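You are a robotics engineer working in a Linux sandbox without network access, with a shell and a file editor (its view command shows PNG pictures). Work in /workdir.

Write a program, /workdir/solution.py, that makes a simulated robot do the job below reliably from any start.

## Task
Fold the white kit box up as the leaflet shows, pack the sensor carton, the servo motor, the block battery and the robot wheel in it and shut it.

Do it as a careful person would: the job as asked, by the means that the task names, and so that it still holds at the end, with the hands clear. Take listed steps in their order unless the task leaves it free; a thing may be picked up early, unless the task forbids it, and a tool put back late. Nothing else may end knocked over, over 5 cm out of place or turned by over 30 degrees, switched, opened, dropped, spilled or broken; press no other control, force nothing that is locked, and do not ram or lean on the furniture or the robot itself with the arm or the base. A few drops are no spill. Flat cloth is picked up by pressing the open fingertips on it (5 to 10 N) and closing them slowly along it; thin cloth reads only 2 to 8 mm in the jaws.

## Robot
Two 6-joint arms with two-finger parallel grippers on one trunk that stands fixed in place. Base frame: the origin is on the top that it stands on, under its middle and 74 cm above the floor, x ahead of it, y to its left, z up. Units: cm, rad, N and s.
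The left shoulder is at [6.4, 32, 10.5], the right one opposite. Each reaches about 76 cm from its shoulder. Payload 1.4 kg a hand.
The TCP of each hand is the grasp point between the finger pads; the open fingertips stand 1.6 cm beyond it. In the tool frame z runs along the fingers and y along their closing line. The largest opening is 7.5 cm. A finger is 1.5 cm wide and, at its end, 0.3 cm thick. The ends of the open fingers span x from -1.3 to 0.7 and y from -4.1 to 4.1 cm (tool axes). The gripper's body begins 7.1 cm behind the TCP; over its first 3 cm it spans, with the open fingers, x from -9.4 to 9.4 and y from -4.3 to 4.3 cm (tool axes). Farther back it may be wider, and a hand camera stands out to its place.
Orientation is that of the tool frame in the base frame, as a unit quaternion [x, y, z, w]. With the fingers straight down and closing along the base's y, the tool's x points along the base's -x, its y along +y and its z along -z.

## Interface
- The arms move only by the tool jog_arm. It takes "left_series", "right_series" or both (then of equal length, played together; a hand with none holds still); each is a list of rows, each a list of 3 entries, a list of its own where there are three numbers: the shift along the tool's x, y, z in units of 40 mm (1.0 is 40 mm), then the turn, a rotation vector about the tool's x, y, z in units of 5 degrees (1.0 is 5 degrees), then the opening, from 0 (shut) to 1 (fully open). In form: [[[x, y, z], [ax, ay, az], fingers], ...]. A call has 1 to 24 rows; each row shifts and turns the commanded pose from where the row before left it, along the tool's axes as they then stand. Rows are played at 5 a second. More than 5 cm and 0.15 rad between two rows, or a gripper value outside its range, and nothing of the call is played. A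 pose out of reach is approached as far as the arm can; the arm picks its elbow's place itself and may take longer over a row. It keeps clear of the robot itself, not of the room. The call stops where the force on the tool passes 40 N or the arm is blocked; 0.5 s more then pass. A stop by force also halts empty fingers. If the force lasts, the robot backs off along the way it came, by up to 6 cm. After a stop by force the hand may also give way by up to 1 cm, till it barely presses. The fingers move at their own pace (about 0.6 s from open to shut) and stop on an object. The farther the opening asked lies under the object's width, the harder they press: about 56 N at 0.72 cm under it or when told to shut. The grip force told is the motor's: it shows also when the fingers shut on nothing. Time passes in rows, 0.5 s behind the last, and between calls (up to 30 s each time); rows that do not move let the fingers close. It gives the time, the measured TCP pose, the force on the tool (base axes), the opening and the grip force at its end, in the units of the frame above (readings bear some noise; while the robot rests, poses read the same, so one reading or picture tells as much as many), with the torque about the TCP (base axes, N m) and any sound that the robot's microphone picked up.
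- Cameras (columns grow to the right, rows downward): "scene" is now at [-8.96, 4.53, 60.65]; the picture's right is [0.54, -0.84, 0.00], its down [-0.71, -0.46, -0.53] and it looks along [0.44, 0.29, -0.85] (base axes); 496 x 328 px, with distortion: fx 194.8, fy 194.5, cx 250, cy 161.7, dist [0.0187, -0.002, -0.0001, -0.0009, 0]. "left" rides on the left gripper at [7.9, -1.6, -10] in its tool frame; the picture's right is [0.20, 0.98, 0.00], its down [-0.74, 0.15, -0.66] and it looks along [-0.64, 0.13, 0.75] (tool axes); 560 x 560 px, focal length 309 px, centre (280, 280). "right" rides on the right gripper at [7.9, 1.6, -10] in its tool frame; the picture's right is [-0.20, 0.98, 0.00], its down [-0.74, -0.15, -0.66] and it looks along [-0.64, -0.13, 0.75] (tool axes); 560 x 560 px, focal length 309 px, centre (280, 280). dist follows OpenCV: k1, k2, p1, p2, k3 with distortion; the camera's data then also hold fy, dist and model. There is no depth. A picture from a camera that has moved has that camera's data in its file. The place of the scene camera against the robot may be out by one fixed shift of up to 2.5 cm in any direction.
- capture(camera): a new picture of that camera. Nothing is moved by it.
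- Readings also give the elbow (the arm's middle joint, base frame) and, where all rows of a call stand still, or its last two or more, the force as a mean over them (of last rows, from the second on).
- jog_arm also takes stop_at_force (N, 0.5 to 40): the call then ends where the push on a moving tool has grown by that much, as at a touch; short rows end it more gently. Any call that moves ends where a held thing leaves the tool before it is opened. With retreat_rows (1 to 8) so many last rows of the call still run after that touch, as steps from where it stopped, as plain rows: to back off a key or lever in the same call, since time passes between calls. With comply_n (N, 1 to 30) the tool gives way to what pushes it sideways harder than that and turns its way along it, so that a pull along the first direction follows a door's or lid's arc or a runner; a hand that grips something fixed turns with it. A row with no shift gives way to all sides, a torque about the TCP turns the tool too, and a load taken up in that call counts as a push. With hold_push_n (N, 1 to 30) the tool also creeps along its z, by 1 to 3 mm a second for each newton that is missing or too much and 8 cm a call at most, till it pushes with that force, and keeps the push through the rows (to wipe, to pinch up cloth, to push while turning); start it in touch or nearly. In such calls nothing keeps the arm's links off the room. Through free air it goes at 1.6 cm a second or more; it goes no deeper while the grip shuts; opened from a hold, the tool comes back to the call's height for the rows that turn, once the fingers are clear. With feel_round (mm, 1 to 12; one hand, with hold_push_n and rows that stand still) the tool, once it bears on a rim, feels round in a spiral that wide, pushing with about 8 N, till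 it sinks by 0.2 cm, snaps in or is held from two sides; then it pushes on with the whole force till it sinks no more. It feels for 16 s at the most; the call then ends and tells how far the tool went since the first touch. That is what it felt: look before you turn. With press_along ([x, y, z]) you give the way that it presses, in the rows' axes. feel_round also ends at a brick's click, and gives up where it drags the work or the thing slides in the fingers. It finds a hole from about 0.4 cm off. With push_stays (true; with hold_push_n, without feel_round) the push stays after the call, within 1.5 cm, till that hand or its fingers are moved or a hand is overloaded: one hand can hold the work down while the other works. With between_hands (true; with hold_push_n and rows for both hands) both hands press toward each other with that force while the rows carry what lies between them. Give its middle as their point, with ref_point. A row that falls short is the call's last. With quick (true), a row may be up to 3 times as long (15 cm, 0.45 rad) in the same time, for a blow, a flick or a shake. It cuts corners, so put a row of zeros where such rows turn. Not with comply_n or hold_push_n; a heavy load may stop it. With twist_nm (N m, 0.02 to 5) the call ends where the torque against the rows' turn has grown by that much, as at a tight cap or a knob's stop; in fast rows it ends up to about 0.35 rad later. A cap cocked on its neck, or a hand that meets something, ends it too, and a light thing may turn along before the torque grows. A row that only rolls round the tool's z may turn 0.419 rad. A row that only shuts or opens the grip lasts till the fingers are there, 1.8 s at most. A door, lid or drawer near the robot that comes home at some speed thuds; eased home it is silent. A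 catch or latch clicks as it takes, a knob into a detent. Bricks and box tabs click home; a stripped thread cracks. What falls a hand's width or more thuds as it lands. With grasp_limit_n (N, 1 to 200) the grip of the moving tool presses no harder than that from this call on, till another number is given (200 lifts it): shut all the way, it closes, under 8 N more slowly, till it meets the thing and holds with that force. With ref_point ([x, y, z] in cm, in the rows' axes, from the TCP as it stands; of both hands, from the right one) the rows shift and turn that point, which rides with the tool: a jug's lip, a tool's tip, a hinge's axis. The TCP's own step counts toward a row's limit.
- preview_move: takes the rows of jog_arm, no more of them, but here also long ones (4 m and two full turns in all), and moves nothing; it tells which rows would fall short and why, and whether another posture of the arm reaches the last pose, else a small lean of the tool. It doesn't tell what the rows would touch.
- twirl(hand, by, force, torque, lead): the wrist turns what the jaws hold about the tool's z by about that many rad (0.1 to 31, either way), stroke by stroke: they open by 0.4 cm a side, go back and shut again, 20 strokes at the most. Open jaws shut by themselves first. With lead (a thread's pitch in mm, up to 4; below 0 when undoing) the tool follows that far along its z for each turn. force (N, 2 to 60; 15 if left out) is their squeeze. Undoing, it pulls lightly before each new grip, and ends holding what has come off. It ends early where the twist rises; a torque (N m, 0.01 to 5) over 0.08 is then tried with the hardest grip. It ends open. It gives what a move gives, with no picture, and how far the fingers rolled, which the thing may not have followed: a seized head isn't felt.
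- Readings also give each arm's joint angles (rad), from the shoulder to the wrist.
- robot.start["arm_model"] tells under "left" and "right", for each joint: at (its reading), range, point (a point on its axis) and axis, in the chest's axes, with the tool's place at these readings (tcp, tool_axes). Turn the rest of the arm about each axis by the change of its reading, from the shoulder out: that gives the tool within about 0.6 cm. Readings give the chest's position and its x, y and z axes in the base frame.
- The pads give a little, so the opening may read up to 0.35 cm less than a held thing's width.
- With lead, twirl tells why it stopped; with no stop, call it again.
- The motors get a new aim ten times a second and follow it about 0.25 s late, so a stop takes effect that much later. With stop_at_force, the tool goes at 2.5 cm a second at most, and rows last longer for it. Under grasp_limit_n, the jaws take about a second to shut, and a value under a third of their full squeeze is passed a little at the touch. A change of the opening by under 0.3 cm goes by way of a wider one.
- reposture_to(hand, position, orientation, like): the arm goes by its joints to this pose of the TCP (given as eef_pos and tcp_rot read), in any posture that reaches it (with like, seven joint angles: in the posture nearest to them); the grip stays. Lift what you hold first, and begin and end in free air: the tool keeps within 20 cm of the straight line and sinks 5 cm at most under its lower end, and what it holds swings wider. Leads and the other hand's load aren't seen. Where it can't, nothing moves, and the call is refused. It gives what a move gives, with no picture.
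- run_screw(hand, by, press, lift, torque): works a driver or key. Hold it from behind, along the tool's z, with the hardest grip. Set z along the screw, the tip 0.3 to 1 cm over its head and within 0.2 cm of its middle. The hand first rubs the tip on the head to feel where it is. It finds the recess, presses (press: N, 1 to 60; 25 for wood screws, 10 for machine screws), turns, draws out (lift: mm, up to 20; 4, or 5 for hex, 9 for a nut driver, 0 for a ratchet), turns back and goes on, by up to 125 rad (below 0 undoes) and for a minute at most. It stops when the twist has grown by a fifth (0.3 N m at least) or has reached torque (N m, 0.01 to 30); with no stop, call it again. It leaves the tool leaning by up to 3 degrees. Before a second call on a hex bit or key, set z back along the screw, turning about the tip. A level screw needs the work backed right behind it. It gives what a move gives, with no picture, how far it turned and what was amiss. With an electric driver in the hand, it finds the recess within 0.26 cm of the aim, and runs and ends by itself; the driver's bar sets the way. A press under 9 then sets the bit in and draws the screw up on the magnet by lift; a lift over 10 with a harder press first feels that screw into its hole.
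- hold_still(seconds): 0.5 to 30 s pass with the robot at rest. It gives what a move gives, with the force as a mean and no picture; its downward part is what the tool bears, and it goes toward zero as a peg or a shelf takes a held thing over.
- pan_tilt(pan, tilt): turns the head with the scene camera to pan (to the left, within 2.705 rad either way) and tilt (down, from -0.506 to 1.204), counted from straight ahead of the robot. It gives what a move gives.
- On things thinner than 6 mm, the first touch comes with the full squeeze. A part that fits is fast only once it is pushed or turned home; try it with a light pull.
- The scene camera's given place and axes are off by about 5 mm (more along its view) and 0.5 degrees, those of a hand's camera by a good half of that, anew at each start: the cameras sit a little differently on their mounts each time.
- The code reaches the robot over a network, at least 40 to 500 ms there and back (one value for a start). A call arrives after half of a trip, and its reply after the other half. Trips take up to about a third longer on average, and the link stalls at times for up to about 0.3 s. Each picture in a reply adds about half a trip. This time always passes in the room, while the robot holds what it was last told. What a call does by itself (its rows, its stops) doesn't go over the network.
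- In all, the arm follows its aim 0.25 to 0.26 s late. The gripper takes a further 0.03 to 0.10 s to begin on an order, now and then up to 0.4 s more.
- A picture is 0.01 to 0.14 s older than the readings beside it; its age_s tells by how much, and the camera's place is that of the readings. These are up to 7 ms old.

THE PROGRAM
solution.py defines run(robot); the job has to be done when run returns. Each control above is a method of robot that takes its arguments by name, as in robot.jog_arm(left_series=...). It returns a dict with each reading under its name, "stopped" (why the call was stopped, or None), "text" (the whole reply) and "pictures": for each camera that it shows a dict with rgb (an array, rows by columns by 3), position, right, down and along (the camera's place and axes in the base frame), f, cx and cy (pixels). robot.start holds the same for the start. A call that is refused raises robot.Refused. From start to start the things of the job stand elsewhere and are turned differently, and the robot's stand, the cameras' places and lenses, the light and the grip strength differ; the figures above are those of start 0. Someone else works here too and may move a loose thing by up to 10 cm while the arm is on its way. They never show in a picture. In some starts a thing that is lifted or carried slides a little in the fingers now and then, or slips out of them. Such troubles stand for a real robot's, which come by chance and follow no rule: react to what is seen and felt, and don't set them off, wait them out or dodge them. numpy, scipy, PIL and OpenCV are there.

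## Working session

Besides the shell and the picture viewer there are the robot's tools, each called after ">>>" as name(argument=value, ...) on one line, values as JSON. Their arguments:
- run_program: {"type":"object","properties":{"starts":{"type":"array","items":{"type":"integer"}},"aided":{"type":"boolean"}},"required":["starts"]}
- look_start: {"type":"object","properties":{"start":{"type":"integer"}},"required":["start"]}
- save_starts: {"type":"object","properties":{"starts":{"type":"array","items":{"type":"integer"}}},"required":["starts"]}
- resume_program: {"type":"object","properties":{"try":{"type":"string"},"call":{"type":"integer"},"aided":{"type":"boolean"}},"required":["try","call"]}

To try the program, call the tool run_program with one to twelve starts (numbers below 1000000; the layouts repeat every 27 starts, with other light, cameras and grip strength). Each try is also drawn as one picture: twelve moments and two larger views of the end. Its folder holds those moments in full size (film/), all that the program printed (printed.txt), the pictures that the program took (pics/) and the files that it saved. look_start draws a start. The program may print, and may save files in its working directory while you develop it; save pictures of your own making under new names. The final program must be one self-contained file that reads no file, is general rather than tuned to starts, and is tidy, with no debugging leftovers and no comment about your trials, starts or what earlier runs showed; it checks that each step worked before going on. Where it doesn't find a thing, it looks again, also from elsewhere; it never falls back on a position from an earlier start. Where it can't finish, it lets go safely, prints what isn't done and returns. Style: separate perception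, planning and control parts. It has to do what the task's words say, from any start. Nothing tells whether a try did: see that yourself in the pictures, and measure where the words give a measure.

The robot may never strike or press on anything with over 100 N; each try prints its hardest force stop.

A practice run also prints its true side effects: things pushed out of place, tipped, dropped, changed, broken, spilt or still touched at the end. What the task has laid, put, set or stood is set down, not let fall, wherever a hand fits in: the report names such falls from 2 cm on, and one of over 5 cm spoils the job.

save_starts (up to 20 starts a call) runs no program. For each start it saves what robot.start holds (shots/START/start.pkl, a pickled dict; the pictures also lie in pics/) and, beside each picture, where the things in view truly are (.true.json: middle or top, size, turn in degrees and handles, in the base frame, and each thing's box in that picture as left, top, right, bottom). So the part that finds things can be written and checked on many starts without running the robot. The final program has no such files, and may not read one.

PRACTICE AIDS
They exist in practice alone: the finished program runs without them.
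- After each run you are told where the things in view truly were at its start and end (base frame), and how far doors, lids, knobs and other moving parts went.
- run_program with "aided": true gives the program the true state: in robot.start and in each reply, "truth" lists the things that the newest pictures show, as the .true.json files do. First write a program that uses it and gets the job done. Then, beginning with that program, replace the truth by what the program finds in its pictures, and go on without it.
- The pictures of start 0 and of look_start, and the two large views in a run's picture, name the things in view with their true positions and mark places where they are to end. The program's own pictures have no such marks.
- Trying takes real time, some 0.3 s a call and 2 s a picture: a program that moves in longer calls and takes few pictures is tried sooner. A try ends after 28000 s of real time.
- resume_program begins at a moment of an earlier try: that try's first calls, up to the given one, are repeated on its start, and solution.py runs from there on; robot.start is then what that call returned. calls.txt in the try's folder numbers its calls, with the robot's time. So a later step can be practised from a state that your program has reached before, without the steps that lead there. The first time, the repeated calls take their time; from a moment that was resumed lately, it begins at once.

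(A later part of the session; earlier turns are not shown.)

```bash
cd /workdir; cat src/c_plan.py src/c_zplanner.py
```

```text
# ======================================================================================================
# Planning
# ======================================================================================================

class Stop:
    """One stop of a hand's path: a point of the tool, its place, the tool's axes and the opening.

    With a force, the arm is aimed so far beyond the place that the point presses with that force.
    """

    def __init__(self, place, axes, opening, point=None, force=(0, 0, 0)):
        self.place, self.axes, self.opening = np.array(place, float), axes, opening
        self.point = fingertip(0, 0) if point is None else point
        self.force = np.array(force, float)

    @property
    def tcp(self):
        return self.place - self.axes @ self.point

    def but(self, **changes):
        return Stop(**{**vars(self), **changes})

    def shifted(self, by):
        return self.but(place=self.place + by)

    def backed(self, by):
        return self.but(place=self.place - by * self.axes[:, 2], force=np.zeros(3))

    def seen_from(self, origin, heading):
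        return self.but(place=origin + heading @ self.place, axes=heading @ self.axes, force=heading @ self.force)


def between(a, b, step=1.0, twist=0.1):
    """Stops along the straight way from a to b, without a."""
    start, w = a.tcp + a.axes @ b.point, to_rotvec(b.axes @ a.axes.T)
    n = int(np.ceil(max(np.linalg.norm(b.place - start) / step, np.linalg.norm(w) / twist,
                        abs(b.opening - a.opening) / 2.5, np.linalg.norm(b.force - a.force) / 5, 1)))
    return [Stop(start + t * (b.place - start), from_rotvec(t * w) @ a.axes, a.opening + t * (b.opening - a.opening),
                 b.point, a.force + t * (b.force - a.force)) for t in np.arange(1, n + 1) / n]


def through(stops, step=1.0, twist=0.1):
    return [stop for a, b in zip(stops, stops[1:]) for stop in between(a, b, step, twist)]


# Balls that fill a finger (from its inner face), the hand and its camera: x, y, z, radius.
FINGER_BALLS = np.array([(0.1, 0.1, 1.1, 0.5), (0, 0.2, -0.7, 0.6), (-1.8, 0.2, -0.8, 0.6),
                         (-0.2, 0.5, -2.8, 0.9), (-2.4, 0.5, -2.8, 0.9), (-4.6, 0.5, -3.1, 0.9)] +
                        [(x, 1.3, -5.7, 1.5) for x in (-8.1, -5.6, -3.1, -0.6)])
HAND_BALLS = np.array([(x, y, -8.4, 2.0) for x in (-7.5, -4.4, -1.2) for y in (-2.8, 2.8)] +
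                      [(-4.4, 0, -11.6, 3.8), (-4.4, 0, -16.6, 3.8), (0.5, 0, -12, 2), (4.2, 0.8, -12, 1.8), (8.3, 1.6, -10.7, 2.4)])
TIP_BALLS, BLADE_BALLS = 6, 12
MAST_RADIUS, FOOT_RADIUS = 4.5, 7.5


def arm_balls(hand, q, opening):
    """Centres and radii of balls that fill an arm; the fingertips come first."""
    points, axes, p, R = arm_chain(hand, q)
    fingers = np.repeat(FINGER_BALLS, 2, 0)
    balls = np.vstack([fingers, HAND_BALLS * [1, -SIDE[hand], 1, 1]])
    local = np.broadcast_to(balls[:, :3], (*np.shape(opening), len(balls), 3)).copy()
    local[..., :len(fingers), 1] = (fingers[:, 1] + np.asarray(opening)[..., None] / 2) * np.resize([1, -1], len(fingers))
    links = [points[4] + 7.2 * SIDE[hand] * axes[4], (points[3] + points[4]) / 2]
    links += [points[3] + t * (points[2] - points[3]) for t in np.linspace(0, 1, 6)]
    links += [points[2] + t * (points[1] - points[2]) for t in np.linspace(0.2, 1, 5)]
    centres = np.concatenate([p[..., None, :] + local @ np.swapaxes(R, -1, -2), np.stack(links, -2)], -2)
    return centres, np.r_[balls[:, 3], 3.8, 4.4, 4.4, [3.8] * 4, 6.2, [3.8] * 5]


PARKED_BALLS = {hand: arm_balls(hand, PARKED, FULL_OPENING) for hand in HANDS}
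ARMS_APART = 1.3


class Solid:
    """A convex body, given by its faces."""

    def __init__(self, corners):
        self.faces = np.unique(ConvexHull(corners).equations.round(4), axis=0)

    def distance(self, points):
        return functools.reduce(np.maximum, (points @ face[:3] + face[3] for face in self.faces))


def raised_panels(states, names=tuple(PANELS)):
    """The panels that stand off the table in any of these states of the box, each with its placement."""
    found = {}
    for angles in states:
        for name in names:
            R, t = placement(name, angles)
            corners = PANELS[name].outline @ R[:, :2].T + t
            if corners[:, 2].max() > 0.35:
                found[name, corners.round(1).tobytes()] = PANELS[name], R, t, corners.min(0), corners.max(0)
    return list(found.values())


def card_clearance(centres, radii, panels, enough=3.0):
    """The least room between these panels and each set of balls in the box frame."""
    points, sizes = centres.reshape(-1, 3), np.broadcast_to(radii, centres.shape[:-1]).ravel()
    gaps = np.full(len(points), enough)
    low = np.flatnonzero(points[:, 2] - sizes < max([high[2] for *_, high in panels], default=0) + enough)
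    points, sizes = points[low], sizes[low]
    for panel, R, t, lowest, highest in panels:
        near = np.flatnonzero(np.maximum(lowest - points, points - highest).max(1) < sizes + enough)
        local = (points[near] - t) @ R
        beside = (local[:, :2] @ panel.normals.T - (panel.outline * panel.normals).sum(1)).max(1, initial=0)
        gaps[low[near]] = np.minimum(gaps[low[near]], np.hypot(beside, local[:, 2] - CARD / 2) - CARD / 2 - sizes[near])
    return gaps.reshape(centres.shape[:-1]).min(-1, initial=enough)


def body_clearance(hand, centres, radii):
    """Room toward the mast, the arm's own upper arm and the feet of both arms."""
    own = len(radii) - 11
    hand_balls, upper_arm = (centres[..., :own, :], radii[:own]), (centres[..., -4:, :], np.array([4, 4.5, 5.5, 7]))
    feet = [np.hypot(np.linalg.norm(centres[..., :own, :2] - shoulder(arm)[:2], axis=-1), np.maximum(centres[..., :own, 2] - top, 0)) - size
            for arm, top, size in ((hand, 8, FOOT_RADIUS - 1.5), (OTHER[hand], 12, FOOT_RADIUS))]
    return np.min([(np.linalg.norm(centres[..., :2], axis=-1) - MAST_RADIUS - np.minimum(radii, 4.4)).min(-1),
                   mutual_clearance(hand_balls, upper_arm), (np.minimum(*feet) - radii[:own]).min(-1)], 0)


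def mutual_clearance(a, b):
    squares = (a[0] ** 2).sum(-1)[..., :, None] + (b[0] ** 2).sum(-1)[..., None, :] - 2 * a[0] @ np.swapaxes(b[0], -1, -2)
    return (np.sqrt(np.maximum(squares, 0)) - a[1][:, None] - b[1]).min((-1, -2))


class Room:
    """What the arms have to keep clear of."""

    def __init__(self, estimate):
        self.estimate, self.solids, self.walls, self.table_edges = estimate, {}, [], []
        self.rng = np.random.default_rng(0)

    def table_margin(self, points):
        return np.min([points[..., :2] @ edge[:2] + edge[2] for edge in self.table_edges] + [0 * points[..., 0] + 50], 0)

    def card_room(self, points):
        """Room for card at these points toward the things that stand about, and toward the robot's feet."""
        things = [points[..., :2] @ wall[:2] + wall[2] for wall in self.walls] + [solid.distance(points) for solid in self.solids.values()]
        feet = [np.linalg.norm(points[..., :2] - foot[:2], axis=-1) - 5 for foot in (0 * X, shoulder('left'), shoulder('right'))]
        return np.min(things + [0 * points[..., 0] + 50], 0), np.min(feet, 0)

    def fixed_clearance(self, centres, radii):
        """Room toward the table, the walls and the things that stand about."""
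        gaps = [centres[..., 2] - CARD] + [centres[..., :2] @ wall[:2] + wall[2] for wall in self.walls]
        return (np.min(gaps + [solid.distance(centres) for solid in self.solids.values()], 0) - radii).min(-1)

    def box_clearance(self, centres, radii, panels):
        return card_clearance((centres - self.estimate.origin) @ self.estimate.heading, radii, panels)

    def clearance(self, hand, q, opening, other, panels):
        balls = arm_balls(hand, q, opening)
        return np.min([self.fixed_clearance(*balls), body_clearance(hand, *balls) + 1, self.box_clearance(*balls, panels),
                       mutual_clearance(balls, other) - 0.5], 0)

    def route(self, hand, start, goal, opening, other, margin=2.0):
        """Joint angles by way of which an arm gets from start to goal through free air, or None."""
        rng, scale = self.rng, np.array([30, 30, 25, 20, 17, 10])
        clearance = functools.partial(self.clearance, hand, opening=opening, other=other, panels=raised_panels([self.estimate.angles]))
        ends = clearance(np.array([start, goal]))

        def free(a, b):
            q = np.linspace(a, b, int(np.linalg.norm((b - a) * scale) / 1.5) + 2)
            needed = np.minimum(margin, np.min([gap - 0.3 + 0.1 * np.linalg.norm((q - end) * scale, axis=1)
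                                                for gap, end in zip(ends, (start, goal))], 0))
            return (clearance(q) >= needed).all()

        if free(start, goal):
            return [goal]
        for count, spread in ((120, 0.3), (400, 0.6), (400, 0.25)):
            q = start + rng.uniform(-0.1, 1.1, (count, 1)) * (goal - start) + rng.normal(0, spread, (count, 6)) - [0, 0.15, 0.15, 0, 0, 0]
            lifted = [inverse(hand, p + way * d, R)[0] for p, R in (forward(hand, start), forward(hand, goal))
                      for way in (Z, -R[:, 2]) for d in (3, 7)]
            drawn_in = [np.r_[base, end[1:] - [back, 0.1, -0.15, 0, 0]] for end in (start, goal) for back in (0.2, 0.5)
                        for base in np.linspace(start[0], goal[0], 4)]
            q = np.clip(np.vstack([lifted, drawn_in, q]), JOINT_MIN + 0.06, JOINT_MAX - 0.06)
            q = np.vstack([start, goal, q[clearance(q) > margin]])
            lengths = np.linalg.norm((q[:, None] - q) * scale, axis=-1) + 3
            checked = set()
            for _ in range(250):
                cost, before = dijkstra(lengths ** 1.1, indices=0, return_predecessors=True)
                if np.isinf(cost[1]):
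                    break
                path = [1]
                while path[-1]:
                    path.append(before[path[-1]])
                for a, b in zip(path, path[1:]):
                    if (a, b) not in checked and not free(q[a], q[b]):
                        lengths[a, b] = lengths[b, a] = 0
                        break
                    checked.add((a, b))
                else:
                    return [q[i] for i in path[-2::-1]]
        return None


class Planner:
    """Chooses the hand and the way to do a fold, and where the other hand holds the box down meanwhile."""

    ENOUGH, LEAST, MOST_LAG = 1.5, 0.3, 12.0

    def __init__(self, estimate, room):
        self.estimate, self.room, self.rng = estimate, room, np.random.default_rng(0)
        self.forgive()

    def forgive(self):
        self.misgivings, self.bad_holds = collections.Counter(), []

    def distrust(self, task, hand, option, amount):
        """Makes a way that has not worked less likely to be chosen again."""
        self.misgivings[type(task), task.name, hand, str(option)] += amount

    def reach(self, hand, tcp, axes, force):
        """For tool poses in the box frame: the joints' true angles, their aims under the load, and their margin."""
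        heading = self.estimate.heading
        tcp, axes = self.estimate.origin + tcp @ heading.T, heading @ axes
        (q, margin), read = inverse(hand, tcp, axes), self.estimate.joints_for(hand, tcp, axes)
        points, joint_axes, _, _ = arm_chain(hand, q)
        torques = np.stack([(np.cross(a, tcp - c) * (force @ heading.T)).sum(-1) for c, a in zip(points, joint_axes)], -1)
        give = torques / 100 / JOINT_STIFFNESS
        slack = np.min([read - JOINT_MIN, JOINT_MAX - read, read + give - JOINT_MIN, JOINT_MAX - read - give], (0, -1))
        lag = np.linalg.norm(forward(hand, q + give)[0] - tcp, axis=-1)
        return np.stack([q, read + give]), np.min([10 * margin + 0.5, 10 * slack, self.MOST_LAG - lag], 0)

    def space(self, hand, q, opening, panels, skip):
        """The room that the arm has at these angles and aims, and the balls that it then fills."""
        centres, radii = arm_balls(hand, q, opening)
        return np.min([self.room.fixed_clearance(centres[0, :, BLADE_BALLS:], radii[BLADE_BALLS:]),
                       body_clearance(hand, centres, radii).min(0),
                       self.room.box_clearance(centres[0, :, skip:], radii[skip:], panels)], 0), centres, radii

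    def ways(self, task):
        """The ways in which a hand can follow one of a task's paths, best first: worth, hand, option, balls."""
        paths = task.paths
        if not paths:
            return []
        stops, ends = [stop for *_, path in paths for stop in path], np.cumsum([len(path) for *_, path in paths])
        tcp, axes, opening, force = (np.array([getattr(stop, key) for stop in stops]) for key in ('tcp', 'axes', 'opening', 'force'))
        panels, found = raised_panels([task.still]), []
        for hand in task.hands:
            q, margin = self.reach(hand, tcp, axes, force)
            for (cost, option, _), a, b in zip(paths, np.r_[0, ends], ends):
                if margin[a:b].min() > self.LEAST:
                    gaps, centres, radii = self.space(hand, q[:, a:b], opening[a:b], panels, task.touching)
                    safety = min(margin[a:b].min(), gaps.min() + task.slack, self.ENOUGH)
                    balls = np.vstack(centres[:, ::2]), radii
                    if safety > self.LEAST and (task.hold_on or mutual_clearance(balls, PARKED_BALLS[OTHER[hand]]).min() > ARMS_APART):
                        found.append((safety - cost - self.misgivings[type(task), task.name, hand, str(option)], hand, option, balls))
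        return sorted(found, key=lambda way: -way[0])

    def holds(self, hand, task):
        """All ways for a hand to hold the box down for a task, best first: worth, places, axes, points and balls."""
        places, axes, points, cost = (np.concatenate(parts) for parts in zip(*map(hold_options, task.hold_on)))
        tcp = places - np.einsum('nij,nj->ni', axes, points)
        q, margin = self.reach(hand, tcp, axes, -task.hold_force * Z)
        for by in hovers(places)[:-1]:
            hover, room = self.reach(hand, tcp + by, axes, 0 * Z)
            margin = np.minimum(margin, room)
            if places[0, 2] > 1:
                margin = np.minimum(margin, body_clearance(hand, *arm_balls(hand, hover[0], 0.0)))
        ok = np.flatnonzero((margin > self.LEAST) & (self.room.table_margin(self.estimate.origin + places @ self.estimate.heading.T) > 2.5))
        gaps, centres, radii = self.space(hand, q[:, ok], 0.0, raised_panels(task.states, task.hold_clears), 0)
        safety = np.min([margin[ok], gaps, centres[0, :, TIP_BALLS:BLADE_BALLS, 2].min(1) - 0.7], 0)
        cost = cost + np.maximum(q[0, :, 0] - 1.7, 0) + sum(np.linalg.norm(places - place, axis=1) < 2.5 for arm, place in self.bad_holds if arm == hand)
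        worth = np.minimum(safety, self.ENOUGH) - cost[ok] - 0.03 * np.linalg.norm(places[ok] - task.near, axis=1)
        order = [i for i in np.argsort(-worth) if safety[i] > self.LEAST]
        balls = np.concatenate(centres[:, order, BLADE_BALLS:-1], 1), np.tile(radii[BLADE_BALLS:-1], 2)
        return worth[order], places[ok][order], axes[ok][order], points[ok][order], balls

    def with_holder(self, ways, task):
        """The best of these ways together with a place for the other hand."""
        best, holds = (-np.inf, None), {}
        for worth, hand, option, (centres, radii) in ways:
            if OTHER[hand] not in holds:
                holds[OTHER[hand]] = self.holds(OTHER[hand], task)
            value, places, axes, points, (held, sizes) = holds[OTHER[hand]]
            swept = centres[:, BLADE_BALLS:-1].reshape(-1, 3), np.tile(radii[BLADE_BALLS:-1], len(centres))
            hopeful = np.flatnonzero(worth + value > best[0] + 0.05)
            thick, heavy = swept[1] > 3, sizes > 3
            coarse = mutual_clearance((held[hopeful][:, heavy], sizes[heavy]), (swept[0][thick][::3], swept[1][thick][::3]))
            for chunk in np.array_split(hopeful[coarse > ARMS_APART], max(1, (coarse > ARMS_APART).sum() // 30)):
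                if not len(chunk) or worth + value[chunk[0]] < best[0] + 0.05:
                    break
                gap = mutual_clearance((held[chunk], sizes), swept) - ARMS_APART
                total = np.where(gap > 0, worth + value[chunk] + np.minimum(gap / 1.5 - self.ENOUGH, 0), -np.inf)
                i = chunk[total.argmax()]
                if total.max() > best[0]:
                    best = total.max(), (hand, option, Stop(places[i], axes[i], 0.0, points[i], -task.hold_force * Z))
        return best

    def choose(self, task):
        """The worth of the best way to do a task, and that way: hand, option and the other hand's hold."""
        if any(self.room.table_margin(self.estimate.origin + self.estimate.heading @ point) < 1.5 for point in task.backed):
            return -np.inf, None
        ways = self.ways(task)
        if task.sequel:
            sequels = [task.sequel(*way[1:3]) for way in ways]
            worths = {key: self.choose(sequel)[0] for key, sequel in {sequel.key: sequel for sequel in sequels}.items()}
            ways = sorted(((way[0] + min(worths[sequel.key] - 2, 0) / 2, *way[1:]) for way, sequel in zip(ways, sequels)
                           if np.isfinite(worths[sequel.key])), key=lambda way: -way[0])
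        if task.hold_on:
            return self.with_holder(ways, task)
        return (ways[0][0], (*ways[0][1:3], None)) if ways else (-np.inf, None)

    def grips(self, hand, part, others):
        """The ways in which a hand can take a part up from among others, each with a cost."""
        found, solids, panels = [], [Solid(other.corners()) for other in others], raised_panels([self.estimate.angles])
        for option in itertools.product(range(0, 360, 30 if part.round else 90), (0, -15, 15, -30, 30)):
            grip = part.grip(*option).seen_from(part.place, part.axes)
            q = self.estimate.joints_for(hand, grip.tcp + np.outer((0, 3, Pack.HEIGHT), Z), np.array([grip.axes] * 3))
            centres, radii = arm_balls(hand, q, grip.opening)
            reach = 10 * min(inverse(hand, grip.tcp + Pack.HEIGHT * Z, grip.axes)[1], np.minimum(q - JOINT_MIN, JOINT_MAX - q).min())
            room = min(self.room.fixed_clearance(centres[:, BLADE_BALLS:], radii[BLADE_BALLS:]).min(), body_clearance(hand, centres, radii).min(),
                       self.room.box_clearance(centres, radii, panels).min(),
                       mutual_clearance((centres, radii), PARKED_BALLS[OTHER[hand]]).min() - ARMS_APART)
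            gap = min([(solid.distance(centres) - radii).min() for solid in solids] + [1])
            if min(reach, room) > self.LEAST:
                found.append((abs(option[1]) / 40 + max(1 - reach, 0) + 1.5 * max(0.5 - gap, 0), option))
        return found

    def outlooks(self, hand, focus, distances, other, count=3000):
        """Random free postures in which a hand's camera has this point in view above the fingers."""
        rng = np.random.default_rng(self.rng.integers(1 << 30))
        R = turn(Z, rng.uniform(0, 2 * np.pi, count)) @ turn(Y, rng.uniform(0, 1, count) + np.pi) @ turn(Z, rng.uniform(0, 2 * np.pi, count))
        ray = unit(np.c_[rng.uniform(-0.45, 0.45, count), rng.uniform(-0.55, -0.3, count), np.ones(count)]) @ CAMERA_AXES[hand].T
        p = focus - np.einsum('nij,nj->ni', R, CAMERA_PLACE[hand] + rng.uniform(*distances, (count, 1)) * ray)
        q = self.estimate.joints_for(hand, p, R)
        steep = np.einsum('nj,nj->n', R[:, 2], ray) < -0.65
        ok = np.flatnonzero((inverse(hand, p, R)[1] > 0.05) & (np.minimum(q - JOINT_MIN, JOINT_MAX - q).min(1) > 0.1) & steep)
        ok = ok[self.room.clearance(hand, q[ok], 4.0, other, raised_panels([self.estimate.angles])) > 2.5]
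        return q[ok], p[ok], R[ok]

    def viewpoint(self, hand, hinges, now, other):
        """A posture, not far from the present one, from which the box and these hinges show well."""
        placed, estimate = fold(self.estimate.angles), self.estimate
        focus = np.mean([PANELS[name].outline.mean(0) @ placed[name][0][:, :2].T + placed[name][1] for name in hinges] or [-3 * X], 0)
        q, p, R = self.outlooks(hand, estimate.origin + estimate.heading @ (0.75 * focus), (22, 30), other)
        effort = np.linalg.norm((q - now) * [1.5, 1.5, 1.2, 1, 1, 0.5], axis=1)
        costs = {}
        for i in np.argsort(effort)[:120:4]:
            view = View.planned(hand, p[i], R[i])
            hide_own_hand(view, p[i], R[i], 0.0)
            view.hide_balls(*other)
            doubt, points = estimate.doubt_after(view, hand, q[i], hinges)
            costs[i] = doubt + 300 / (points + 1) + effort[i] / 4
        return q[min(costs, key=costs.get)] if costs else None

    def worth_at(self, tasks, pose=None):
        """How well each of these tasks goes with the box where it is, or at this pose, up to the first that does not go."""
        estimate = copy.copy(self.estimate)
        estimate.x = np.r_[estimate.x[:36], estimate.x[36:] if pose is None else pose]
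        planner, worths = copy.copy(self), []
        planner.estimate, planner.room = estimate, copy.copy(self.room)
        planner.room.estimate = estimate
        if pose is not None:
            planner.forgive()
        for task in tasks:
            worth = planner.choose(task)[0] - self.ENOUGH * bool(task.hold_on)
            if worth < task.least_worth:
                break
            worths.append(worth)
        return worths


class Moves:
    """The poses on the table to which the box can be slid from where it is, and the ways there."""

    AXES = np.arange(12, 39, 2), np.arange(-34, 35, 2), np.radians(np.arange(0, 360, 10))
    SWEET_SPOT = np.array([26, 0])

    def __init__(self, estimate, room):
        self.room, self.now, self.poses = room, estimate.x[36:].copy(), np.stack(np.meshgrid(*self.AXES, indexing='ij'), -1).reshape(-1, 3)
        placed = fold(estimate.angles)
        rim = np.vstack([np.linspace(panel.outline, np.roll(panel.outline, 1, 0), 4)[1:].reshape(-1, 2) @ placed[name][0][:, :2].T + placed[name][1]
                         for name, panel in PANELS.items()])
        rim = rim[np.unique((rim / [2, 2, 6]).round(), axis=0, return_index=True)[1]]
        things, feet = (gaps.min(-1) for gaps in room.card_room(self.placed(rim)))
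        self.footing = room.table_margin(self.placed(PANELS['bottom'].outline @ np.eye(2, 3))).min(-1)
        self.free = (things > 2) & (feet > 0.5) & (self.footing > 1)
        toll = 1 + 15 * np.maximum(2 - things, 0) + 2 * np.maximum(1.5 - feet, 0) + 2 * np.maximum(-1 - self.footing, 0)
        toll += np.maximum(np.hypot(self.poses[:, 0] - 24, self.poses[:, 1] / 2.2) - 9, 0) / 2
        index = np.arange(len(self.poses)).reshape([len(axis) for axis in self.AXES])
        links = []
        for step in itertools.product((-1, 0, 1), repeat=3):
            a, b = index.ravel(), np.roll(index, step, (0, 1, 2)).ravel()
            length = self.apart(self.poses[a], self.poses[b])
            links.append(np.c_[length * (toll[a] + toll[b]) / 2, a, b][length < 5])
        cost, a, b = np.vstack(links).T
        self.cost, self.before = dijkstra(coo_matrix((cost, (a.astype(int), b.astype(int)))), return_predecessors=True,
                                          indices=self.apart(self.poses, self.now).argmin())

    @staticmethod
    def apart(a, b):
        return np.hypot(np.linalg.norm((a - b)[..., :2], axis=-1), 24 * np.sin((a - b)[..., 2] / 2))

    def placed(self, points):
        return points @ np.swapaxes(turn(Z, self.poses[:, 2]), 1, 2) + (self.poses * [1, 1, 0])[:, None]

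    def promising(self, tasks):
        """Well spread poses, those first that bring the work between the arms at the least effort."""
        work = self.placed(np.mean([task.near for task in tasks], 0)[None])[:, 0, :2]
        facing = turn(Z, self.poses[:, 2]) @ np.mean([task.facing for task in tasks], 0)
        cost = np.linalg.norm((work - self.SWEET_SPOT) / [4, 8], axis=1) - 2 * facing[:, 0] + self.cost / 60
        backed = [point for task in tasks for point in task.backed]
        cost[~self.free | (self.room.table_margin(self.placed(np.array([0 * X] + backed))).min(1) < 2.5)] = np.inf
        while np.isfinite(cost.min()):
            best = cost.argmin()
            yield best
            distance = self.apart(self.poses, self.poses[best])
            cost += np.where(distance < 3, np.inf, 1.5 * np.exp(-(distance / 7) ** 2))

    def way_to(self, goal):
        """The poses on the way to a goal, in the box's present frame."""
        nodes = [goal]
        while self.before[nodes[-1]] >= 0:
            nodes.append(self.before[nodes[-1]])
        way = np.vstack([self.now, self.poses[nodes[-2::-1] or [goal]]]) - self.now
        way[:, 2] = np.unwrap(way[:, 2])
        way[1:-1] = (way[:-2] + way[1:-1] + way[2:]) / 3
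        return way[1:] @ turn(Z, self.now[2])
```

```bash
cd /workdir; cat src/c_shapes.py
```

```text
# ------------------------------------------------------------------------------------------------------
# The hands' paths for each fold, in the box frame. A path is a list of legs, each a list of stops: the
# first leg leads from a hover to just short of the card, the last one away from it.
# ------------------------------------------------------------------------------------------------------

CREASE = 1.7  # N cm that each cm of a crease resists with, once it is bent by ELASTIC degrees
ELASTIC = 14


def level(degrees):
    return np.array([np.cos(np.radians(degrees)), np.sin(np.radians(degrees)), 0])


def hanging(blades, lean=(0, 0, 0)):
    """Tool axes with the fingers down and their blades toward `blades`; the wrist then leans by `lean` degrees."""
    return from_rotvec(np.radians(skew(Z) @ lean)) @ frame(-Z, skew(Z) @ blades)


def leans(along, across, out):
    """Leans of the wrist along the direction `out` and across it."""
    return [a * out + b * np.cross(Z, out) for a in along for b in across]


def flank(axes, direction, opening, finger):
    """The line along a finger, or along both shut fingers, that leads in this direction.

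    Gives its end at the tip, in the tool frame, and its slope toward the tip, in the box frame.
    """
    points = []
    for z, back, thick in FINGER_SECTIONS[:2]:
        half = np.array([(FINGER_FRONT - back) / 2, thick / (1 + abs(finger)), 0])
        rim = half * (direction @ axes)
        middle = np.array([FINGER_FRONT - half[0], finger * (opening + thick) / 2, z])
        points.append(middle + half * rim / np.hypot(np.linalg.norm(rim), 0.1 * half[0]))
    slope = points[0] - points[1]
    return points[0], axes @ slope / slope[2]


def push_on(name, angles, rim, inward, bite, axes, force=0.0, gap=0.0, opening=0.0, finger=0):
    """A finger on the outside of a panel, `bite` past the place `rim` on its edge (as the blank lies flat)."""
    R, t = placement(name, angles)
    outside = -R[:, 2]
    point, slope = flank(axes, -outside, opening, finger)
    off_face = max(slope @ outside, 0)
    away = unit(outside - slope * off_face / (slope @ slope))
    depth = slope if off_face > 0 else R @ inward + R @ np.cross(inward, Z) * (slope @ R @ np.cross(inward, Z))
    place = R @ [*rim, 0] + t + bite * depth + gap * away
    place[2] = max(place[2], np.clip(0.36 * (R @ [*rim, 0] + t)[2], 0.25, 0.6))
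    return Stop(place, axes, opening, point, -force * away)


def tip_on(name, angles, spot, axes, force=0.0, gap=0.0, opening=0.0, finger=0):
    """A fingertip on the outside of a panel, at this spot (as the blank lies flat)."""
    R, t = placement(name, angles)
    return Stop(R @ [*spot, -gap] + t, axes, opening, flank(axes, R[:, 2], opening, finger)[0], force * R[:, 2])


def pinch_on(name, angles, spot, axes, opening=0.0):
    """The fingertips on both faces of a panel, at this spot (as the blank lies flat)."""
    R, t = placement(name, angles)
    return Stop(R @ [*spot, CARD / 2] + t, axes, opening)


def from_above(stop, height):
    return stop.but(place=stop.place * [1, 1, 0] + max(height, stop.place[2] + 1.5) * Z, force=np.zeros(3))


HOLD_SPOTS = {'bottom': ((-4, 0, 2, 4), (-5, 0, 5)), 'front wall': ((9,), (-4, 0, 4)), 'back wall': ((-9,), (-4, 0, 4)),
              'lid': ((-13.5, -17.5, -21), (-4.5, 0, 4.5))}


@functools.cache
def hold_options(name):
    """Where a hand can press the box down by this panel: places, tool axes, points of the tool, and costs.

    A flat panel is pressed with the fingertips, the top of a standing wall with the sloping backs of the fingers.
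    """
    if name in WALLS:
        out, point = name[1] * Y, np.array([-1.2, 0, 0.95])
        spots = [(u, name[1] * HALF_WIDTH, WALL + CARD / 2) for u in (1.5, 3, 4.2)]
        axes = [turn(Y, np.radians(sway)) @ hanging(turn(Z, np.radians(yaw)) @ out, lean * turn(Z, np.radians(yaw)) @ out)
                for lean in (32, 43) for sway in (-20, 0, 20) for yaw in (-40, -20, 0, 20, 40)]
        costs = [1.5 * abs(a[2, 1]) + 0.8 * abs(a[0, 2]) + abs(a[2, 2] + 0.73) for a in axes]
    elif name == 'wall top':
        spots, point = [(HALF_LENGTH - 0.55, v, WALL + 0.5) for v in (-6.2, -5, -3.5, 3.5, 5, 6.2)], np.array([-1.2, 0, 0.95])
        ways = [(level(yaw + half), sway) for half in (0, 180) for yaw in (-60, -45, -25, 0, 25, 45, 60) for sway in (-25, 0, 25)]
        axes = [turn(way, np.radians(sway)) @ hanging(way, (45 if way[0] < 0 else 39) * way) for way, sway in ways]
        costs = [abs(sway) / 60 + 1 - abs(way[0]) for way, sway in ways]
    else:
        spots, point = list(itertools.product(*HOLD_SPOTS[name], [CARD])), fingertip(0, 0)
        tilts = [0 * X] + [size * level(way) for size in (15, 30, 42) for way in range(0, 360, 30)]
        axes = [hanging(level(yaw), lean) for lean in tilts for yaw in range(0, 360, 45)]
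        costs = [0.8 * (1 + a[2, 2]) for a in axes]
    return np.repeat(spots, len(axes), 0), np.tile(axes, (len(spots), 1, 1)), np.tile(point, (len(spots) * len(axes), 1)), np.tile(costs, len(spots))


def hovers(places):
    """The shifts from places where the box is held down to the stops before them, the farthest first."""
    outward = np.sign(places[..., 1:2]) * Y
    if places[..., 2].max() < 1:
        return [0 * outward + 5.7 * Z, 0 * outward + 0.7 * Z]
    if abs(places[..., 1]).min() > HALF_WIDTH - 0.1:
        return [2.5 * outward + 4.5 * Z, 2.5 * outward + 1.1 * Z, 0 * outward + 0.9 * Z]
    return [4 * outward + 3.2 * Z, 0 * outward + 3.2 * Z, 0 * outward + Z]


def way_into(hold):
    """The stops from a hover to a hold."""
    light = hold.but(force=np.zeros(3))
    return [light.shifted(by) for by in hovers(hold.place)] + [light, hold]


class Task:
    """One piece of work on the box: the options for the working hand, each with a cost, and the path of each.

    `outcome` has the angles that hinges are expected to be left at, with their spreads.
    """

    hold_on, hold_force, options, backed, least_worth, touching, hands = (), 20, (), (), -0.6, BLADE_BALLS, HANDS
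    hold_clears, slack, dwell, sequel, retry_cost = tuple(PANELS), 0.0, 0, None, 0.1

    def __init__(self, angles, name):
        self.name, self.outcome = name, {}
        self.angles = self.still = dict(angles)
        self.states, self.near, self.facing = [self.angles], np.zeros(3), np.zeros(3)

    def legs(self, *option):
        raise NotImplementedError

    @property
    def after(self):
        return {**self.angles, **{name: angle for name, (angle, _) in self.outcome.items()}}

    def paths(self):
        return [(cost, option, [stop for leg in self.legs(*option) for stop in leg[:-1:3] + leg[-1:]]) for cost, option in self.options]


# Panels with a free edge: a place on the crease, the way out from it, and how far the edge lies.
LEAVES = {'inner wall': ((11.7, 0), X, 4.7), 'flap': ((-23.63, 0), -X, 3.85)}
LEAVES.update({('side', s): ((0, 8.15 * s), s * Y, 4.69) for s in (1, -1)})
LEAVES.update({('wing', s): ((-18.9, 7.72 * s), s * Y, 3.82) for s in (1, -1)})


class EdgeLift(Task):
    """One finger pins the card short of a crease while the other lifts the edge beyond it by friction.

    The squeeze that lifts is bounded by the friction of the pinning finger, which therefore presses hard.
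    """

    FIRST_PRESS, PUSH, SPAN = 18, 5, 6.9
    EFFORTS = (25, 20, 0.012), (27, 22, 0.03), (26, 17, 0.012), (28, 25, 0.03)  # press, squeeze and dip of the outer finger, try after try
    press, squeeze, dip = EFFORTS[0]
    touching, least_worth, retry_cost = 0, 0, 0.3

    @staticmethod
    def due(angles, name, tries):
        return sum(angles[hinge] for hinge in FRONT_PARTS) < 9 if name == 'inner wall' else angles[name] < 11

    def __init__(self, angles, name):
        super().__init__(angles, name)
        crease, self.out, self.length = LEAVES[name]
        self.hinges = ('wall top', name) if name == 'inner wall' else (name,)
        self.start, self.end = max(sum(angles[hinge] for hinge in self.hinges), 0), 43 if name in WALLS else 53
        self.outcome = {hinge: (0.4 * self.end / len(self.hinges), 9) for hinge in self.hinges}
        self.inset = self.SPAN - self.length
        self.anchor = self.near = np.array([*crease, CARD]) - self.inset * self.out
        self.backed, self.still = [self.anchor + self.SPAN * self.out], {**angles, **{hinge: 0 for hinge in self.hinges}}
        free = 3.5 if name in WALLS or name == 'flap' else 1.6
        self.options = [(abs(sway) / 12 + abs(along) / 30, (finger, sway, along))
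                        for finger in (1, -1) for sway in (0, -5, 5, -10, 10) for along in (0, -free, free)]

    def edge(self, angle):
        a = np.radians(angle)
        return np.array([self.inset + self.length * np.cos(a), self.length * np.sin(a)]) + CARD / 2 * np.array([np.sin(a), -1 - np.cos(a)])

    def legs(self, finger, sway, along):
        def stop(tilt, opening, press=0.0, share=0.0, shut=False):
            axes = turn(self.out, np.radians(sway)) @ frame(self.out * np.sin(tilt) - Z * np.cos(tilt), self.out * finger)
            between_tips = finger * opening * share * Y
            return Stop(self.anchor + along * np.cross(Z, self.out) + axes @ between_tips, axes, spans[-1] - 1.2 if shut else min(opening, FULL_OPENING),
                        fingertip(-finger, opening) + between_tips, -press * Z - self.PUSH * shut * self.out)

        flat = np.arctan2(-CARD, self.edge(self.start)[0])
        bite = self.edge(self.start) @ [-np.sin(flat), np.cos(flat)]
        edges = [self.edge(angle) for angle in np.arange(self.start, self.end + 1, 3)]
        tilts = [np.arctan2(e[1], e[0]) - np.arcsin(bite / np.linalg.norm(e)) for e in edges]
        spans = [e @ [np.cos(tilt), np.sin(tilt)] for e, tilt in zip(edges, tilts)]
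        ready, seated, free = stop(flat, FULL_OPENING), flat - self.dip, stop(tilts[-1], FULL_OPENING)
        pinned = stop(seated, FULL_OPENING, self.FIRST_PRESS, 0.15)
        gripping = [stop(seated, spans[0], press, 0.15, True) for press in np.linspace(self.FIRST_PRESS, self.press, 3)]
        braced = [pinned.but(force=pinned.force - push * self.out) for push in np.arange(1, self.PUSH + 0.1, 0.8)]
        return [[ready.shifted(6 * Z), ready.shifted(0.6 * Z)], through([ready.shifted(0.6 * Z), ready, pinned]) + braced, gripping[:1], gripping[1:],
                [stop(tilt, span, self.press, 0, True) for tilt, span in zip(tilts[1:], spans[1:])],
                [stop(tilts[-1], spans[-1] + more, press) for more, press in ((0.3, 20), (0.7, 15), (1.1, 9), (1.1, 4))] +
                [free.shifted(0.3 * Z), free.shifted(4 * Z)]]


class Overbend(Task):
    """Takes a panel that is off the table far past upright, so that it springs back to about upright."""

    @staticmethod
    def due(angles, name, tries):
        return angles[name] < (70 if name in WALLS else (96 if name == 'flap' else 90) - 2 * max(tries - 2, 0))

    def __init__(self, angles, name):
        super().__init__(angles, name)
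        self.end, rest, self.hold_on, self.dwell = (143, 85, ('bottom',), 22) if name in WALLS else (172, 102, ('lid',), 12)
        self.outcome = {name: (rest, 12)}
        crease, self.out, self.length = LEAVES[name]
        self.width = np.ptp(PANELS[name].outline @ np.cross(self.out, Z)[:2])
        self.near, self.rim = np.array([*crease, 0]), crease + self.length * self.out[:2]
        self.states = [{**angles, name: angle} for angle in np.linspace(angles[name], self.end, 5)]
        scoop = np.interp(angles[name], (12, 45), (28, 15))
        self.options = [(abs(out - scoop) / 40 + abs(across) / 80 + (blades % 180 > 0) / 10, (blades, out, across))
                        for blades in range(0, 181, 45) for out in (8, 18, 28) for across in (-30, -15, 0, 15, 30)]

    def legs(self, blades, out, across):
        def at(angle, **how):
            beside, lean = np.cross(self.out, Z), np.interp(angle, (50, 130), (out, min(out, 15)))
            axes = hanging(turn(Z, np.radians(blades)) @ beside, lean * self.out + across * beside)
            return push_on(self.name, {**self.angles, self.name: angle}, self.rim, -self.out, 1.25, axes, **how)

        start, torque = self.angles[self.name], CREASE * self.width
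        levers = (15, 70, 100), (0.6 * self.length, self.length, self.length - 0.9)
        arc = [at(a, force=torque * min(1, 0.25 + (a - start) / max(start, ELASTIC + 0.6 * start)) / np.interp(a, *levers))
               for a in np.linspace(start, self.end, int((self.end - start) / 8) + 2)]
        back = [at(a, force=torque * share / self.length) for a, share in np.linspace((self.end, 0.7), (85, 0), 6)[1:]]
        touch, clear = at(start), at(70, gap=0.8)
        ready = touch.shifted(2.2 * self.out)
        return [[from_above(ready.shifted(self.out), 7), ready], between(ready, touch, 0.8), arc, back + [clear, from_above(clear, 7)]]


class EarFold(Task):
    """A fingertip sweeps an ear round. It pushes low and leans off the card, so that the side hardly tilts."""

    hold_force, end = 14, 162

    @staticmethod
    def due(angles, name, tries):
        return angles[name] < 68

    def __init__(self, angles, name):
        super().__init__(angles, name)
        self.mirror, side = np.array([1 if name in FRONT_EARS else -1, name[1], 0]), ('side', name[1])
        self.outcome = {name: (84, 12), side: (angles[side], 6)}
        self.states = [{**angles, name: angle} for angle in np.linspace(angles[name], self.end, 6)]
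        self.hold_on, self.near = ('bottom', 'back wall' if self.mirror[0] > 0 else 'front wall'), 3 * self.mirror
        self.facing = self.mirror * X
        self.options = [(np.linalg.norm(lean) / 50 + abs(blades) / 200, (blades, lean))
                        for blades in (0, 15, -15) for lean in leans((-10, 5, 20), (-15, 0, 15), X)]

    def legs(self, blades, lean):
        def at(angle, **how):
            angles, toward, leaning = {**self.angles, self.name: angle}, level(blades) * self.mirror, lean * self.mirror
            outside = -placement(self.name, angles)[0][:, 2]
            overhang = np.degrees(np.arctan(flank(hanging(toward, leaning), -outside, 0, 0)[1] @ outside))
            leaning = leaning + max(0, overhang + np.interp(angle, (50, 90, 140), (6, -6, 2))) * unit(outside * [1, 1, 0])
            return tip_on(self.name, angles, (10.8, 8.85) * self.mirror[:2], hanging(toward, leaning), **how)

        start, rest = self.angles[self.name], max(self.end / 2, self.angles[self.name])
        arc = [at(a, force=a / 60) for a in np.linspace(start, self.end, int((self.end - start) / 9) + 2)]
        ready, clear = at(start, gap=1.3), at(rest - 10, gap=0.6)
        return [[from_above(ready, 7), ready], arc, [at(a) for a in np.linspace(self.end - 10, rest, 7)] + [clear, from_above(clear, 7)]]


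class FrontRoll(Task):
    """Rolls front wall, wall top and inner wall up over the ears, and squeezes them into a double wall.

    Once the front wall stands, one finger pushes the inner wall over and down while the other comes to back the front wall.
    An inner wall that has been bent before is too limp to raise the front wall by; then the backing finger raises that.
    """

    hold_on, hold_force, least_worth = ('bottom',), 22, -0.2
    # The leading fingertip's u and z, the share of the lean that is left, the opening, and the push along u and z.
    OVER_AND_DOWN = ((5.6, 7.5, 1, 4.4, -4, -1.5), (4.8, 7.0, 1, 4.2, -3.5, -4), (4.2, 6.3, 1, 3.7, -2.7, -5.5), (3.8, 5.3, 1, 3.5, -2, -7),
                     (3.7, 4.2, 0.9, 3.8, -1.5, -8), (4.0, 3.1, 0.5, 3.2, -0.5, -7), (4.7, 2.2, 0.1, 2.2, 0, -3))

    @staticmethod
    def due(angles, name, tries):
        return min(angles[hinge] for hinge in FRONT_PARTS) < 65

    def __init__(self, angles, name):
        super().__init__(angles, name)
        self.outcome = dict.fromkeys(FRONT_PARTS, (90, 3))
        self.still, self.limp = {**angles, **dict.fromkeys(FRONT_PARTS, 0)}, angles['wall top'] + angles['inner wall'] > 50
        self.states, self.near = [self.raised(wall) for wall in np.linspace(angles['front wall'], 90, 5)], np.array([-4, 0, 0])
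        self.options = [(abs(v) / 3 + (across / 35) ** 2 + cost, (blades, v, out, across)) for blades in (1, -1) for v in (-2, 0, 2)
                        for out, cost in (((40, 0), (33, 0.3)) if self.limp else ((28, 0), (20, 0.2))) for across in (-30, -15, 0, 15, 30)]

    def sequel(self, hand, option):
        return FrontLatch(self.angles, hand, *option[:2], option[3])

    def raised(self, wall):
        give = min((wall - self.angles['front wall']) / 2, 8 * (not self.limp))
        return {**self.angles, 'front wall': wall, **{name: self.angles[name] + give for name in FRONT_PARTS[1:]}}

    def legs(self, blades, v, out, across):
        def axes(share):
            return hanging(blades * Y, share * out * X + across * Y)

        def at(wall, **how):
            if self.limp:
                rim = np.interp(self.angles['wall top'] + self.angles['inner wall'], (65, 100), (11.9, 10.9))
                return push_on('front wall', self.raised(wall), (rim, v), -X, 0.85, axes(1), opening=FULL_OPENING, finger=-finger, **how)
            return push_on('inner wall', self.raised(wall), (16.4, v), -X, np.interp(wall, (10, 50), (1.3, 2)), axes(1),
                           opening=np.interp(wall, (20, 60), (0, 4.4)), finger=finger, **how)

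        finger, start, end = -int(np.sign(axes(1)[0, 1])), self.angles['front wall'], 90 if self.limp else 84
        up = [at(wall, force=np.interp(wall - start, (0, 8, 70), (1.5, 4, 3)) + self.limp * (wall - start) / 10)
              for wall in np.linspace(start, end, int(abs(end - start) / 5) + 2)]
        over = [Stop((u, v, z), axes(share), opening, fingertip(finger, opening), (along, 0, down))
                for u, z, share, opening, along, down in self.OVER_AND_DOWN if self.limp or u < max(up[-1].place[0], 4.75)]
        if self.limp:
            up += [up[-1].but(opening=opening, point=up[-1].point + finger * (FULL_OPENING - opening) / 2 * Y) for opening in np.linspace(7, 3.8, 9)]
            over = [stop.but(force=stop.force - 5 * X) for stop in over[3:]]
        ready = at(start, gap=2.2)
        return [[from_above(ready, 7 + 2 * self.limp), ready], [at(start, gap=1.1)] + up + through(up[-1:] + over, 0.6),
                [FrontLatch.pinch(blades, v, across)] * 3]


class FrontLatch(Task):
    """One hand keeps the double wall together while the other presses its top down, till the tabs catch."""

    hold_on, hold_force, hold_clears = ('wall top',), 26, WALLS + BACK_EARS

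    def __init__(self, angles, hand, blades, v, across):
        super().__init__({**angles, **dict.fromkeys(FRONT_PARTS, 90)}, 'wall top')
        self.still, self.near, self.hands, self.key = {}, HALF_LENGTH * X, (hand,), (hand, blades, v)
        self.options = [(abs(lean - across) / 80, (blades, v, lean)) for lean in (-40, -30, -15, 0, 15, 30, 40)]

    @staticmethod
    def pinch(blades, v, across):
        return Stop([HALF_LENGTH - 0.36, v, 2.2], hanging(blades * Y, across * Y), 0.0)

    def legs(self, *option):
        return [[self.pinch(*option)]]


class LidLift(Task):
    """Takes a standing wing between the fingers and lifts the lid by it, so far that it stays off the table.

    Where the hand turns less than the lid does, the wing pivots between the pads.
    """

    hold_on, hold_force = ('bottom',), 22
    options = [((first - last) / 70, (s, first, last)) for s in (1, -1) for first in (-40, -25, -10, 5) for last in {first, -40, -55} if last <= first]

    @staticmethod
    def due(angles, name, tries):
        return angles['back wall'] < 11

    def __init__(self, angles, name):
        super().__init__(angles, name)
        self.near, self.outcome = np.array([-3, 0, 0]), {'back wall': (20, 8), 'lid': (1, 5)}
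        self.states = [{**angles, 'back wall': wall, 'lid': lid} for wall, lid in np.linspace((angles['back wall'], angles['lid']), (48, 7), 11)]

    def legs(self, s, first, last):
        stops, bend = [], {('wing', s): np.clip(self.angles['wing', s], 90, 105)}
        for angles, lean in zip(self.states, np.radians(np.linspace(first, last, len(self.states)))):
            wing = placement(('wing', s), {**angles, **bend})[0]
            axes = frame(wing @ [-np.sin(lean), -s * np.cos(lean), 0], -s * wing[:, 2])
            lift = placement('lid', angles)[0][:, 2] * min(len(stops), 2.5)
            stops.append(pinch_on(('wing', s), {**angles, **bend}, (-18.5, 9.2 * s), axes).but(force=lift))
        ready, rest = stops[0].but(opening=3.0), stops[4].but(force=np.zeros(3))
        free = rest.but(opening=3.0)
        return [[from_above(ready, 7), ready], stops[:1] * 2, stops, stops[-2:4:-1] + [rest, free, free, free.backed(5)]]


class LidSwing(Task):
    """A finger behind the lid brings the back wall upright and swings the lid on, till both have turned by `end`.

    It pushes upward as much as it can: a level push would bend the lid's crease before that of the back wall.
    """

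    HELD_TILL, BITES = 143, ((20, 85, 105, 125, 143, 180), (2.2, 5, 5, 2.4, 3, 2.5))
    hold_on, dwell = ('bottom',), 6
    options = [(abs(v) / 10 + abs(across) / 60 + abs(out - 42) / 50 + (blades % 180 > 0) / 5, (blades, v, out, across))
               for blades in range(0, 181, 45) for v in (-4, 0, 4) for out in (30, 42) for across in (-35, -18, 0, 18, 35)]

    @staticmethod
    def due(angles, name, tries):
        return angles['back wall'] < 33

    def __init__(self, angles, name, end=106):
        super().__init__(angles, name)
        self.outcome = {'back wall': (45, 10), 'lid': (3, 8)}
        self.start, self.end, self.near = angles['back wall'] + angles['lid'], end, np.array([-2, 0, 0])
        self.states = [self.swung(total) for total in np.linspace(self.start, min(end, self.HELD_TILL), 8)]

    def swung(self, total):
        wall = min(total - self.angles['lid'] - min((total - self.start) / 2, 8), 90)
        return {**self.angles, 'back wall': wall, 'lid': total - wall}

    def at(self, total, option, **how):
        blades, v, out, across = option
        axes = hanging(turn(Z, np.radians(blades)) @ Y, -np.interp(total, (70, 130), (out, 20)) * X + across * Y)
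        return push_on('lid', self.swung(total), (-23.63, v), X, np.interp(total, *self.BITES), axes, **how)

    def arc(self, start, end, option, **how):
        return [self.at(total, option, **how) for total in np.linspace(start, end, int(abs(end - start) / 4) + 2)]

    def approach(self, option):
        ready = self.at(self.start, option, gap=1.3)
        return [from_above(ready.backed(4), 7), ready.backed(4), ready]

    def legs(self, *option):
        clear = self.at(45, option, gap=1.5)
        return [self.approach(option), self.arc(self.start, self.end, option, force=2),
                self.arc(self.end, 45, option)[1::2] + [clear, clear.backed(5)]]


class LidShut(LidSwing):
    """Swings the lid home. The holding hand has to make way for the wings; from then on the push is plumb, so that the box does not skid."""

    hold_on, hold_clears, least_worth = WALLS, LID_PARTS, -0.9

    @staticmethod
    def due(angles, name, tries):
        return angles['back wall'] + angles['lid'] < 174

    def __init__(self, angles, name):
        super().__init__(angles, name, 180)
        self.outcome = {'back wall': (90, 3), 'lid': (88, 8)}

    def at(self, total, option, **how):
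        stop, plumb = super().at(total, option, **how), np.interp(total, (120, 138), (0, 1))
        return stop.but(force=(1 - plumb) * stop.force - plumb * 1.5 * np.linalg.norm(stop.force) * Z)

    def legs(self, *option):
        shut = self.at(180, option, force=7)
        return [self.approach(option), self.arc(self.start, self.HELD_TILL, option, force=2.2),
                self.arc(self.HELD_TILL, 178, option, force=2.2)[1:], [self.at(180, option, force=4.5), shut, shut],
                [self.at(180, option), from_above(shut, 9)]]


class Slide(Task):
    """Takes a wall between the fingers and slides the box through these poses, given in its own present frame."""

    def __init__(self, angles, poses, walls=(*WALLS, 'front wall')):
        super().__init__(angles, 'box')
        self.poses, self.still = poses, {}
        walls = [name for name in walls if angles[name] > 60]
        self.options = [(abs(lean) / 40 + 1.2 * (name == 'front wall'), (name, blades, lean))
                        for name in walls for blades in (1, -1) for lean in (-30, -15, 0, 15, 30)]

    def legs(self, name, blades, lean):
        along, middle = (Y, (HALF_LENGTH - 0.35) * X) if name == 'front wall' else (X, name[1] * (HALF_WIDTH + 0.1) * Y)
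        grip = Stop(middle + 2.4 * Z - blades * along, hanging(blades * along, lean * along), 0.0)
        lift = -0.1 if name == 'front wall' else 0.2  # a pull on the front wall would draw its tabs
        way = [grip.seen_from(np.array([u, v, lift]), turn(Z, yaw)) for u, v, yaw in self.poses]
        ready, down = grip.but(opening=4.0), way[-1].shifted(-max(lift, 0) * Z)
        free = down.but(opening=3.5)
        return [[from_above(ready, 7), ready], [grip, grip], through([grip] + way, 1.5, 0.08) + [down], [free, free, from_above(free, 7)]]


class Square(Slide):
    """Sets a side upright by shutting the fingers on it."""

    @staticmethod
    def due(angles, name, tries):
        return abs(angles[name] - 90) > (13 if tries else 5)

    def __init__(self, angles, name):
        super().__init__({**angles, name: 90}, np.zeros((1, 3)), [name])
        self.name, self.outcome = name, {name: (87, 4)}


class Part:
    """A part to pack, as last seen: the middle of its underside and its axes, length first, in the base frame."""

    def __init__(self, name, place, yaw):
        self.name, self.place, self.axes = name, np.array(place, float), turn(Z, yaw)
        self.size, self.slot = (np.array(values) for values in PARTS[name])
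        self.round = self.size[0] == self.size[1]

    def across(self, yaw):
        return self.size[0] if yaw % 180 else self.size[1]

    def grip(self, yaw, lean):
        """The stop that takes it, in its own frame, with the fingers still open."""
        return Stop(0.45 * Z, hanging(level(yaw), lean * level(yaw)), min(self.across(yaw) + 2.4, FULL_OPENING))

    def corners(self):
        return self.place + (self.size * list(itertools.product((-0.5, 0.5), (-0.5, 0.5), (0, 1)))) @ self.axes.T


class Pack(Task):
    """Sets a part down at its place in the box, with its length across the box."""

    HEIGHT, touching, least_worth, slack = 7.6, 0, -0.6, 0.6

    def __init__(self, angles, part, hand, grips):
        super().__init__(angles, part.name)
        self.part, self.hands = part, (hand,)
        turns = range(0, 360, 30) if part.round else (90, 270)
        self.options = [(cost + 0.3 * abs(level(yaw + by)[1]), (yaw, lean, by)) for cost, (yaw, lean) in grips for by in turns]

    def legs(self, yaw, lean, by):
        grip = self.part.grip(yaw, lean)
        free = grip.seen_from(np.array([*self.part.slot, CARD]), turn(Z, np.radians(by))).but(opening=self.part.across(yaw) + 0.7)
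        down = free.but(opening=free.opening - 1.9)
        return [[from_above(down, self.HEIGHT), down.shifted(1.2 * Z)], through([down.shifted(1.2 * Z), down, down.but(force=-3 * Z)], 0.4),
                [down, free, free, free, from_above(free, self.HEIGHT)]]


# The folds before packing, stage by stage. The panels of one stage may be taken in any order.
STAGES = ((WALLS, (EdgeLift, Overbend)), (('inner wall',), (EdgeLift,)), (FRONT_EARS + BACK_EARS, (EarFold,)), (WALLS, (Square,)),
          (('front wall',), (FrontRoll,)), (LID_EDGES, (EdgeLift, Overbend)), (('back wall',), (LidLift, LidSwing)))


def agenda(angles, stages, first, tries):
    """The tasks that are left of these stages, beginning with the panel `first`."""
    for names, kinds in stages:
        for name, kind in itertools.product(sorted(names, key=lambda name: name != first), kinds):
            if kind.due(angles, name, tries[name] if names is stages[0][0] else 0):
                task = kind(angles, name)
                angles = task.after
                yield task
```

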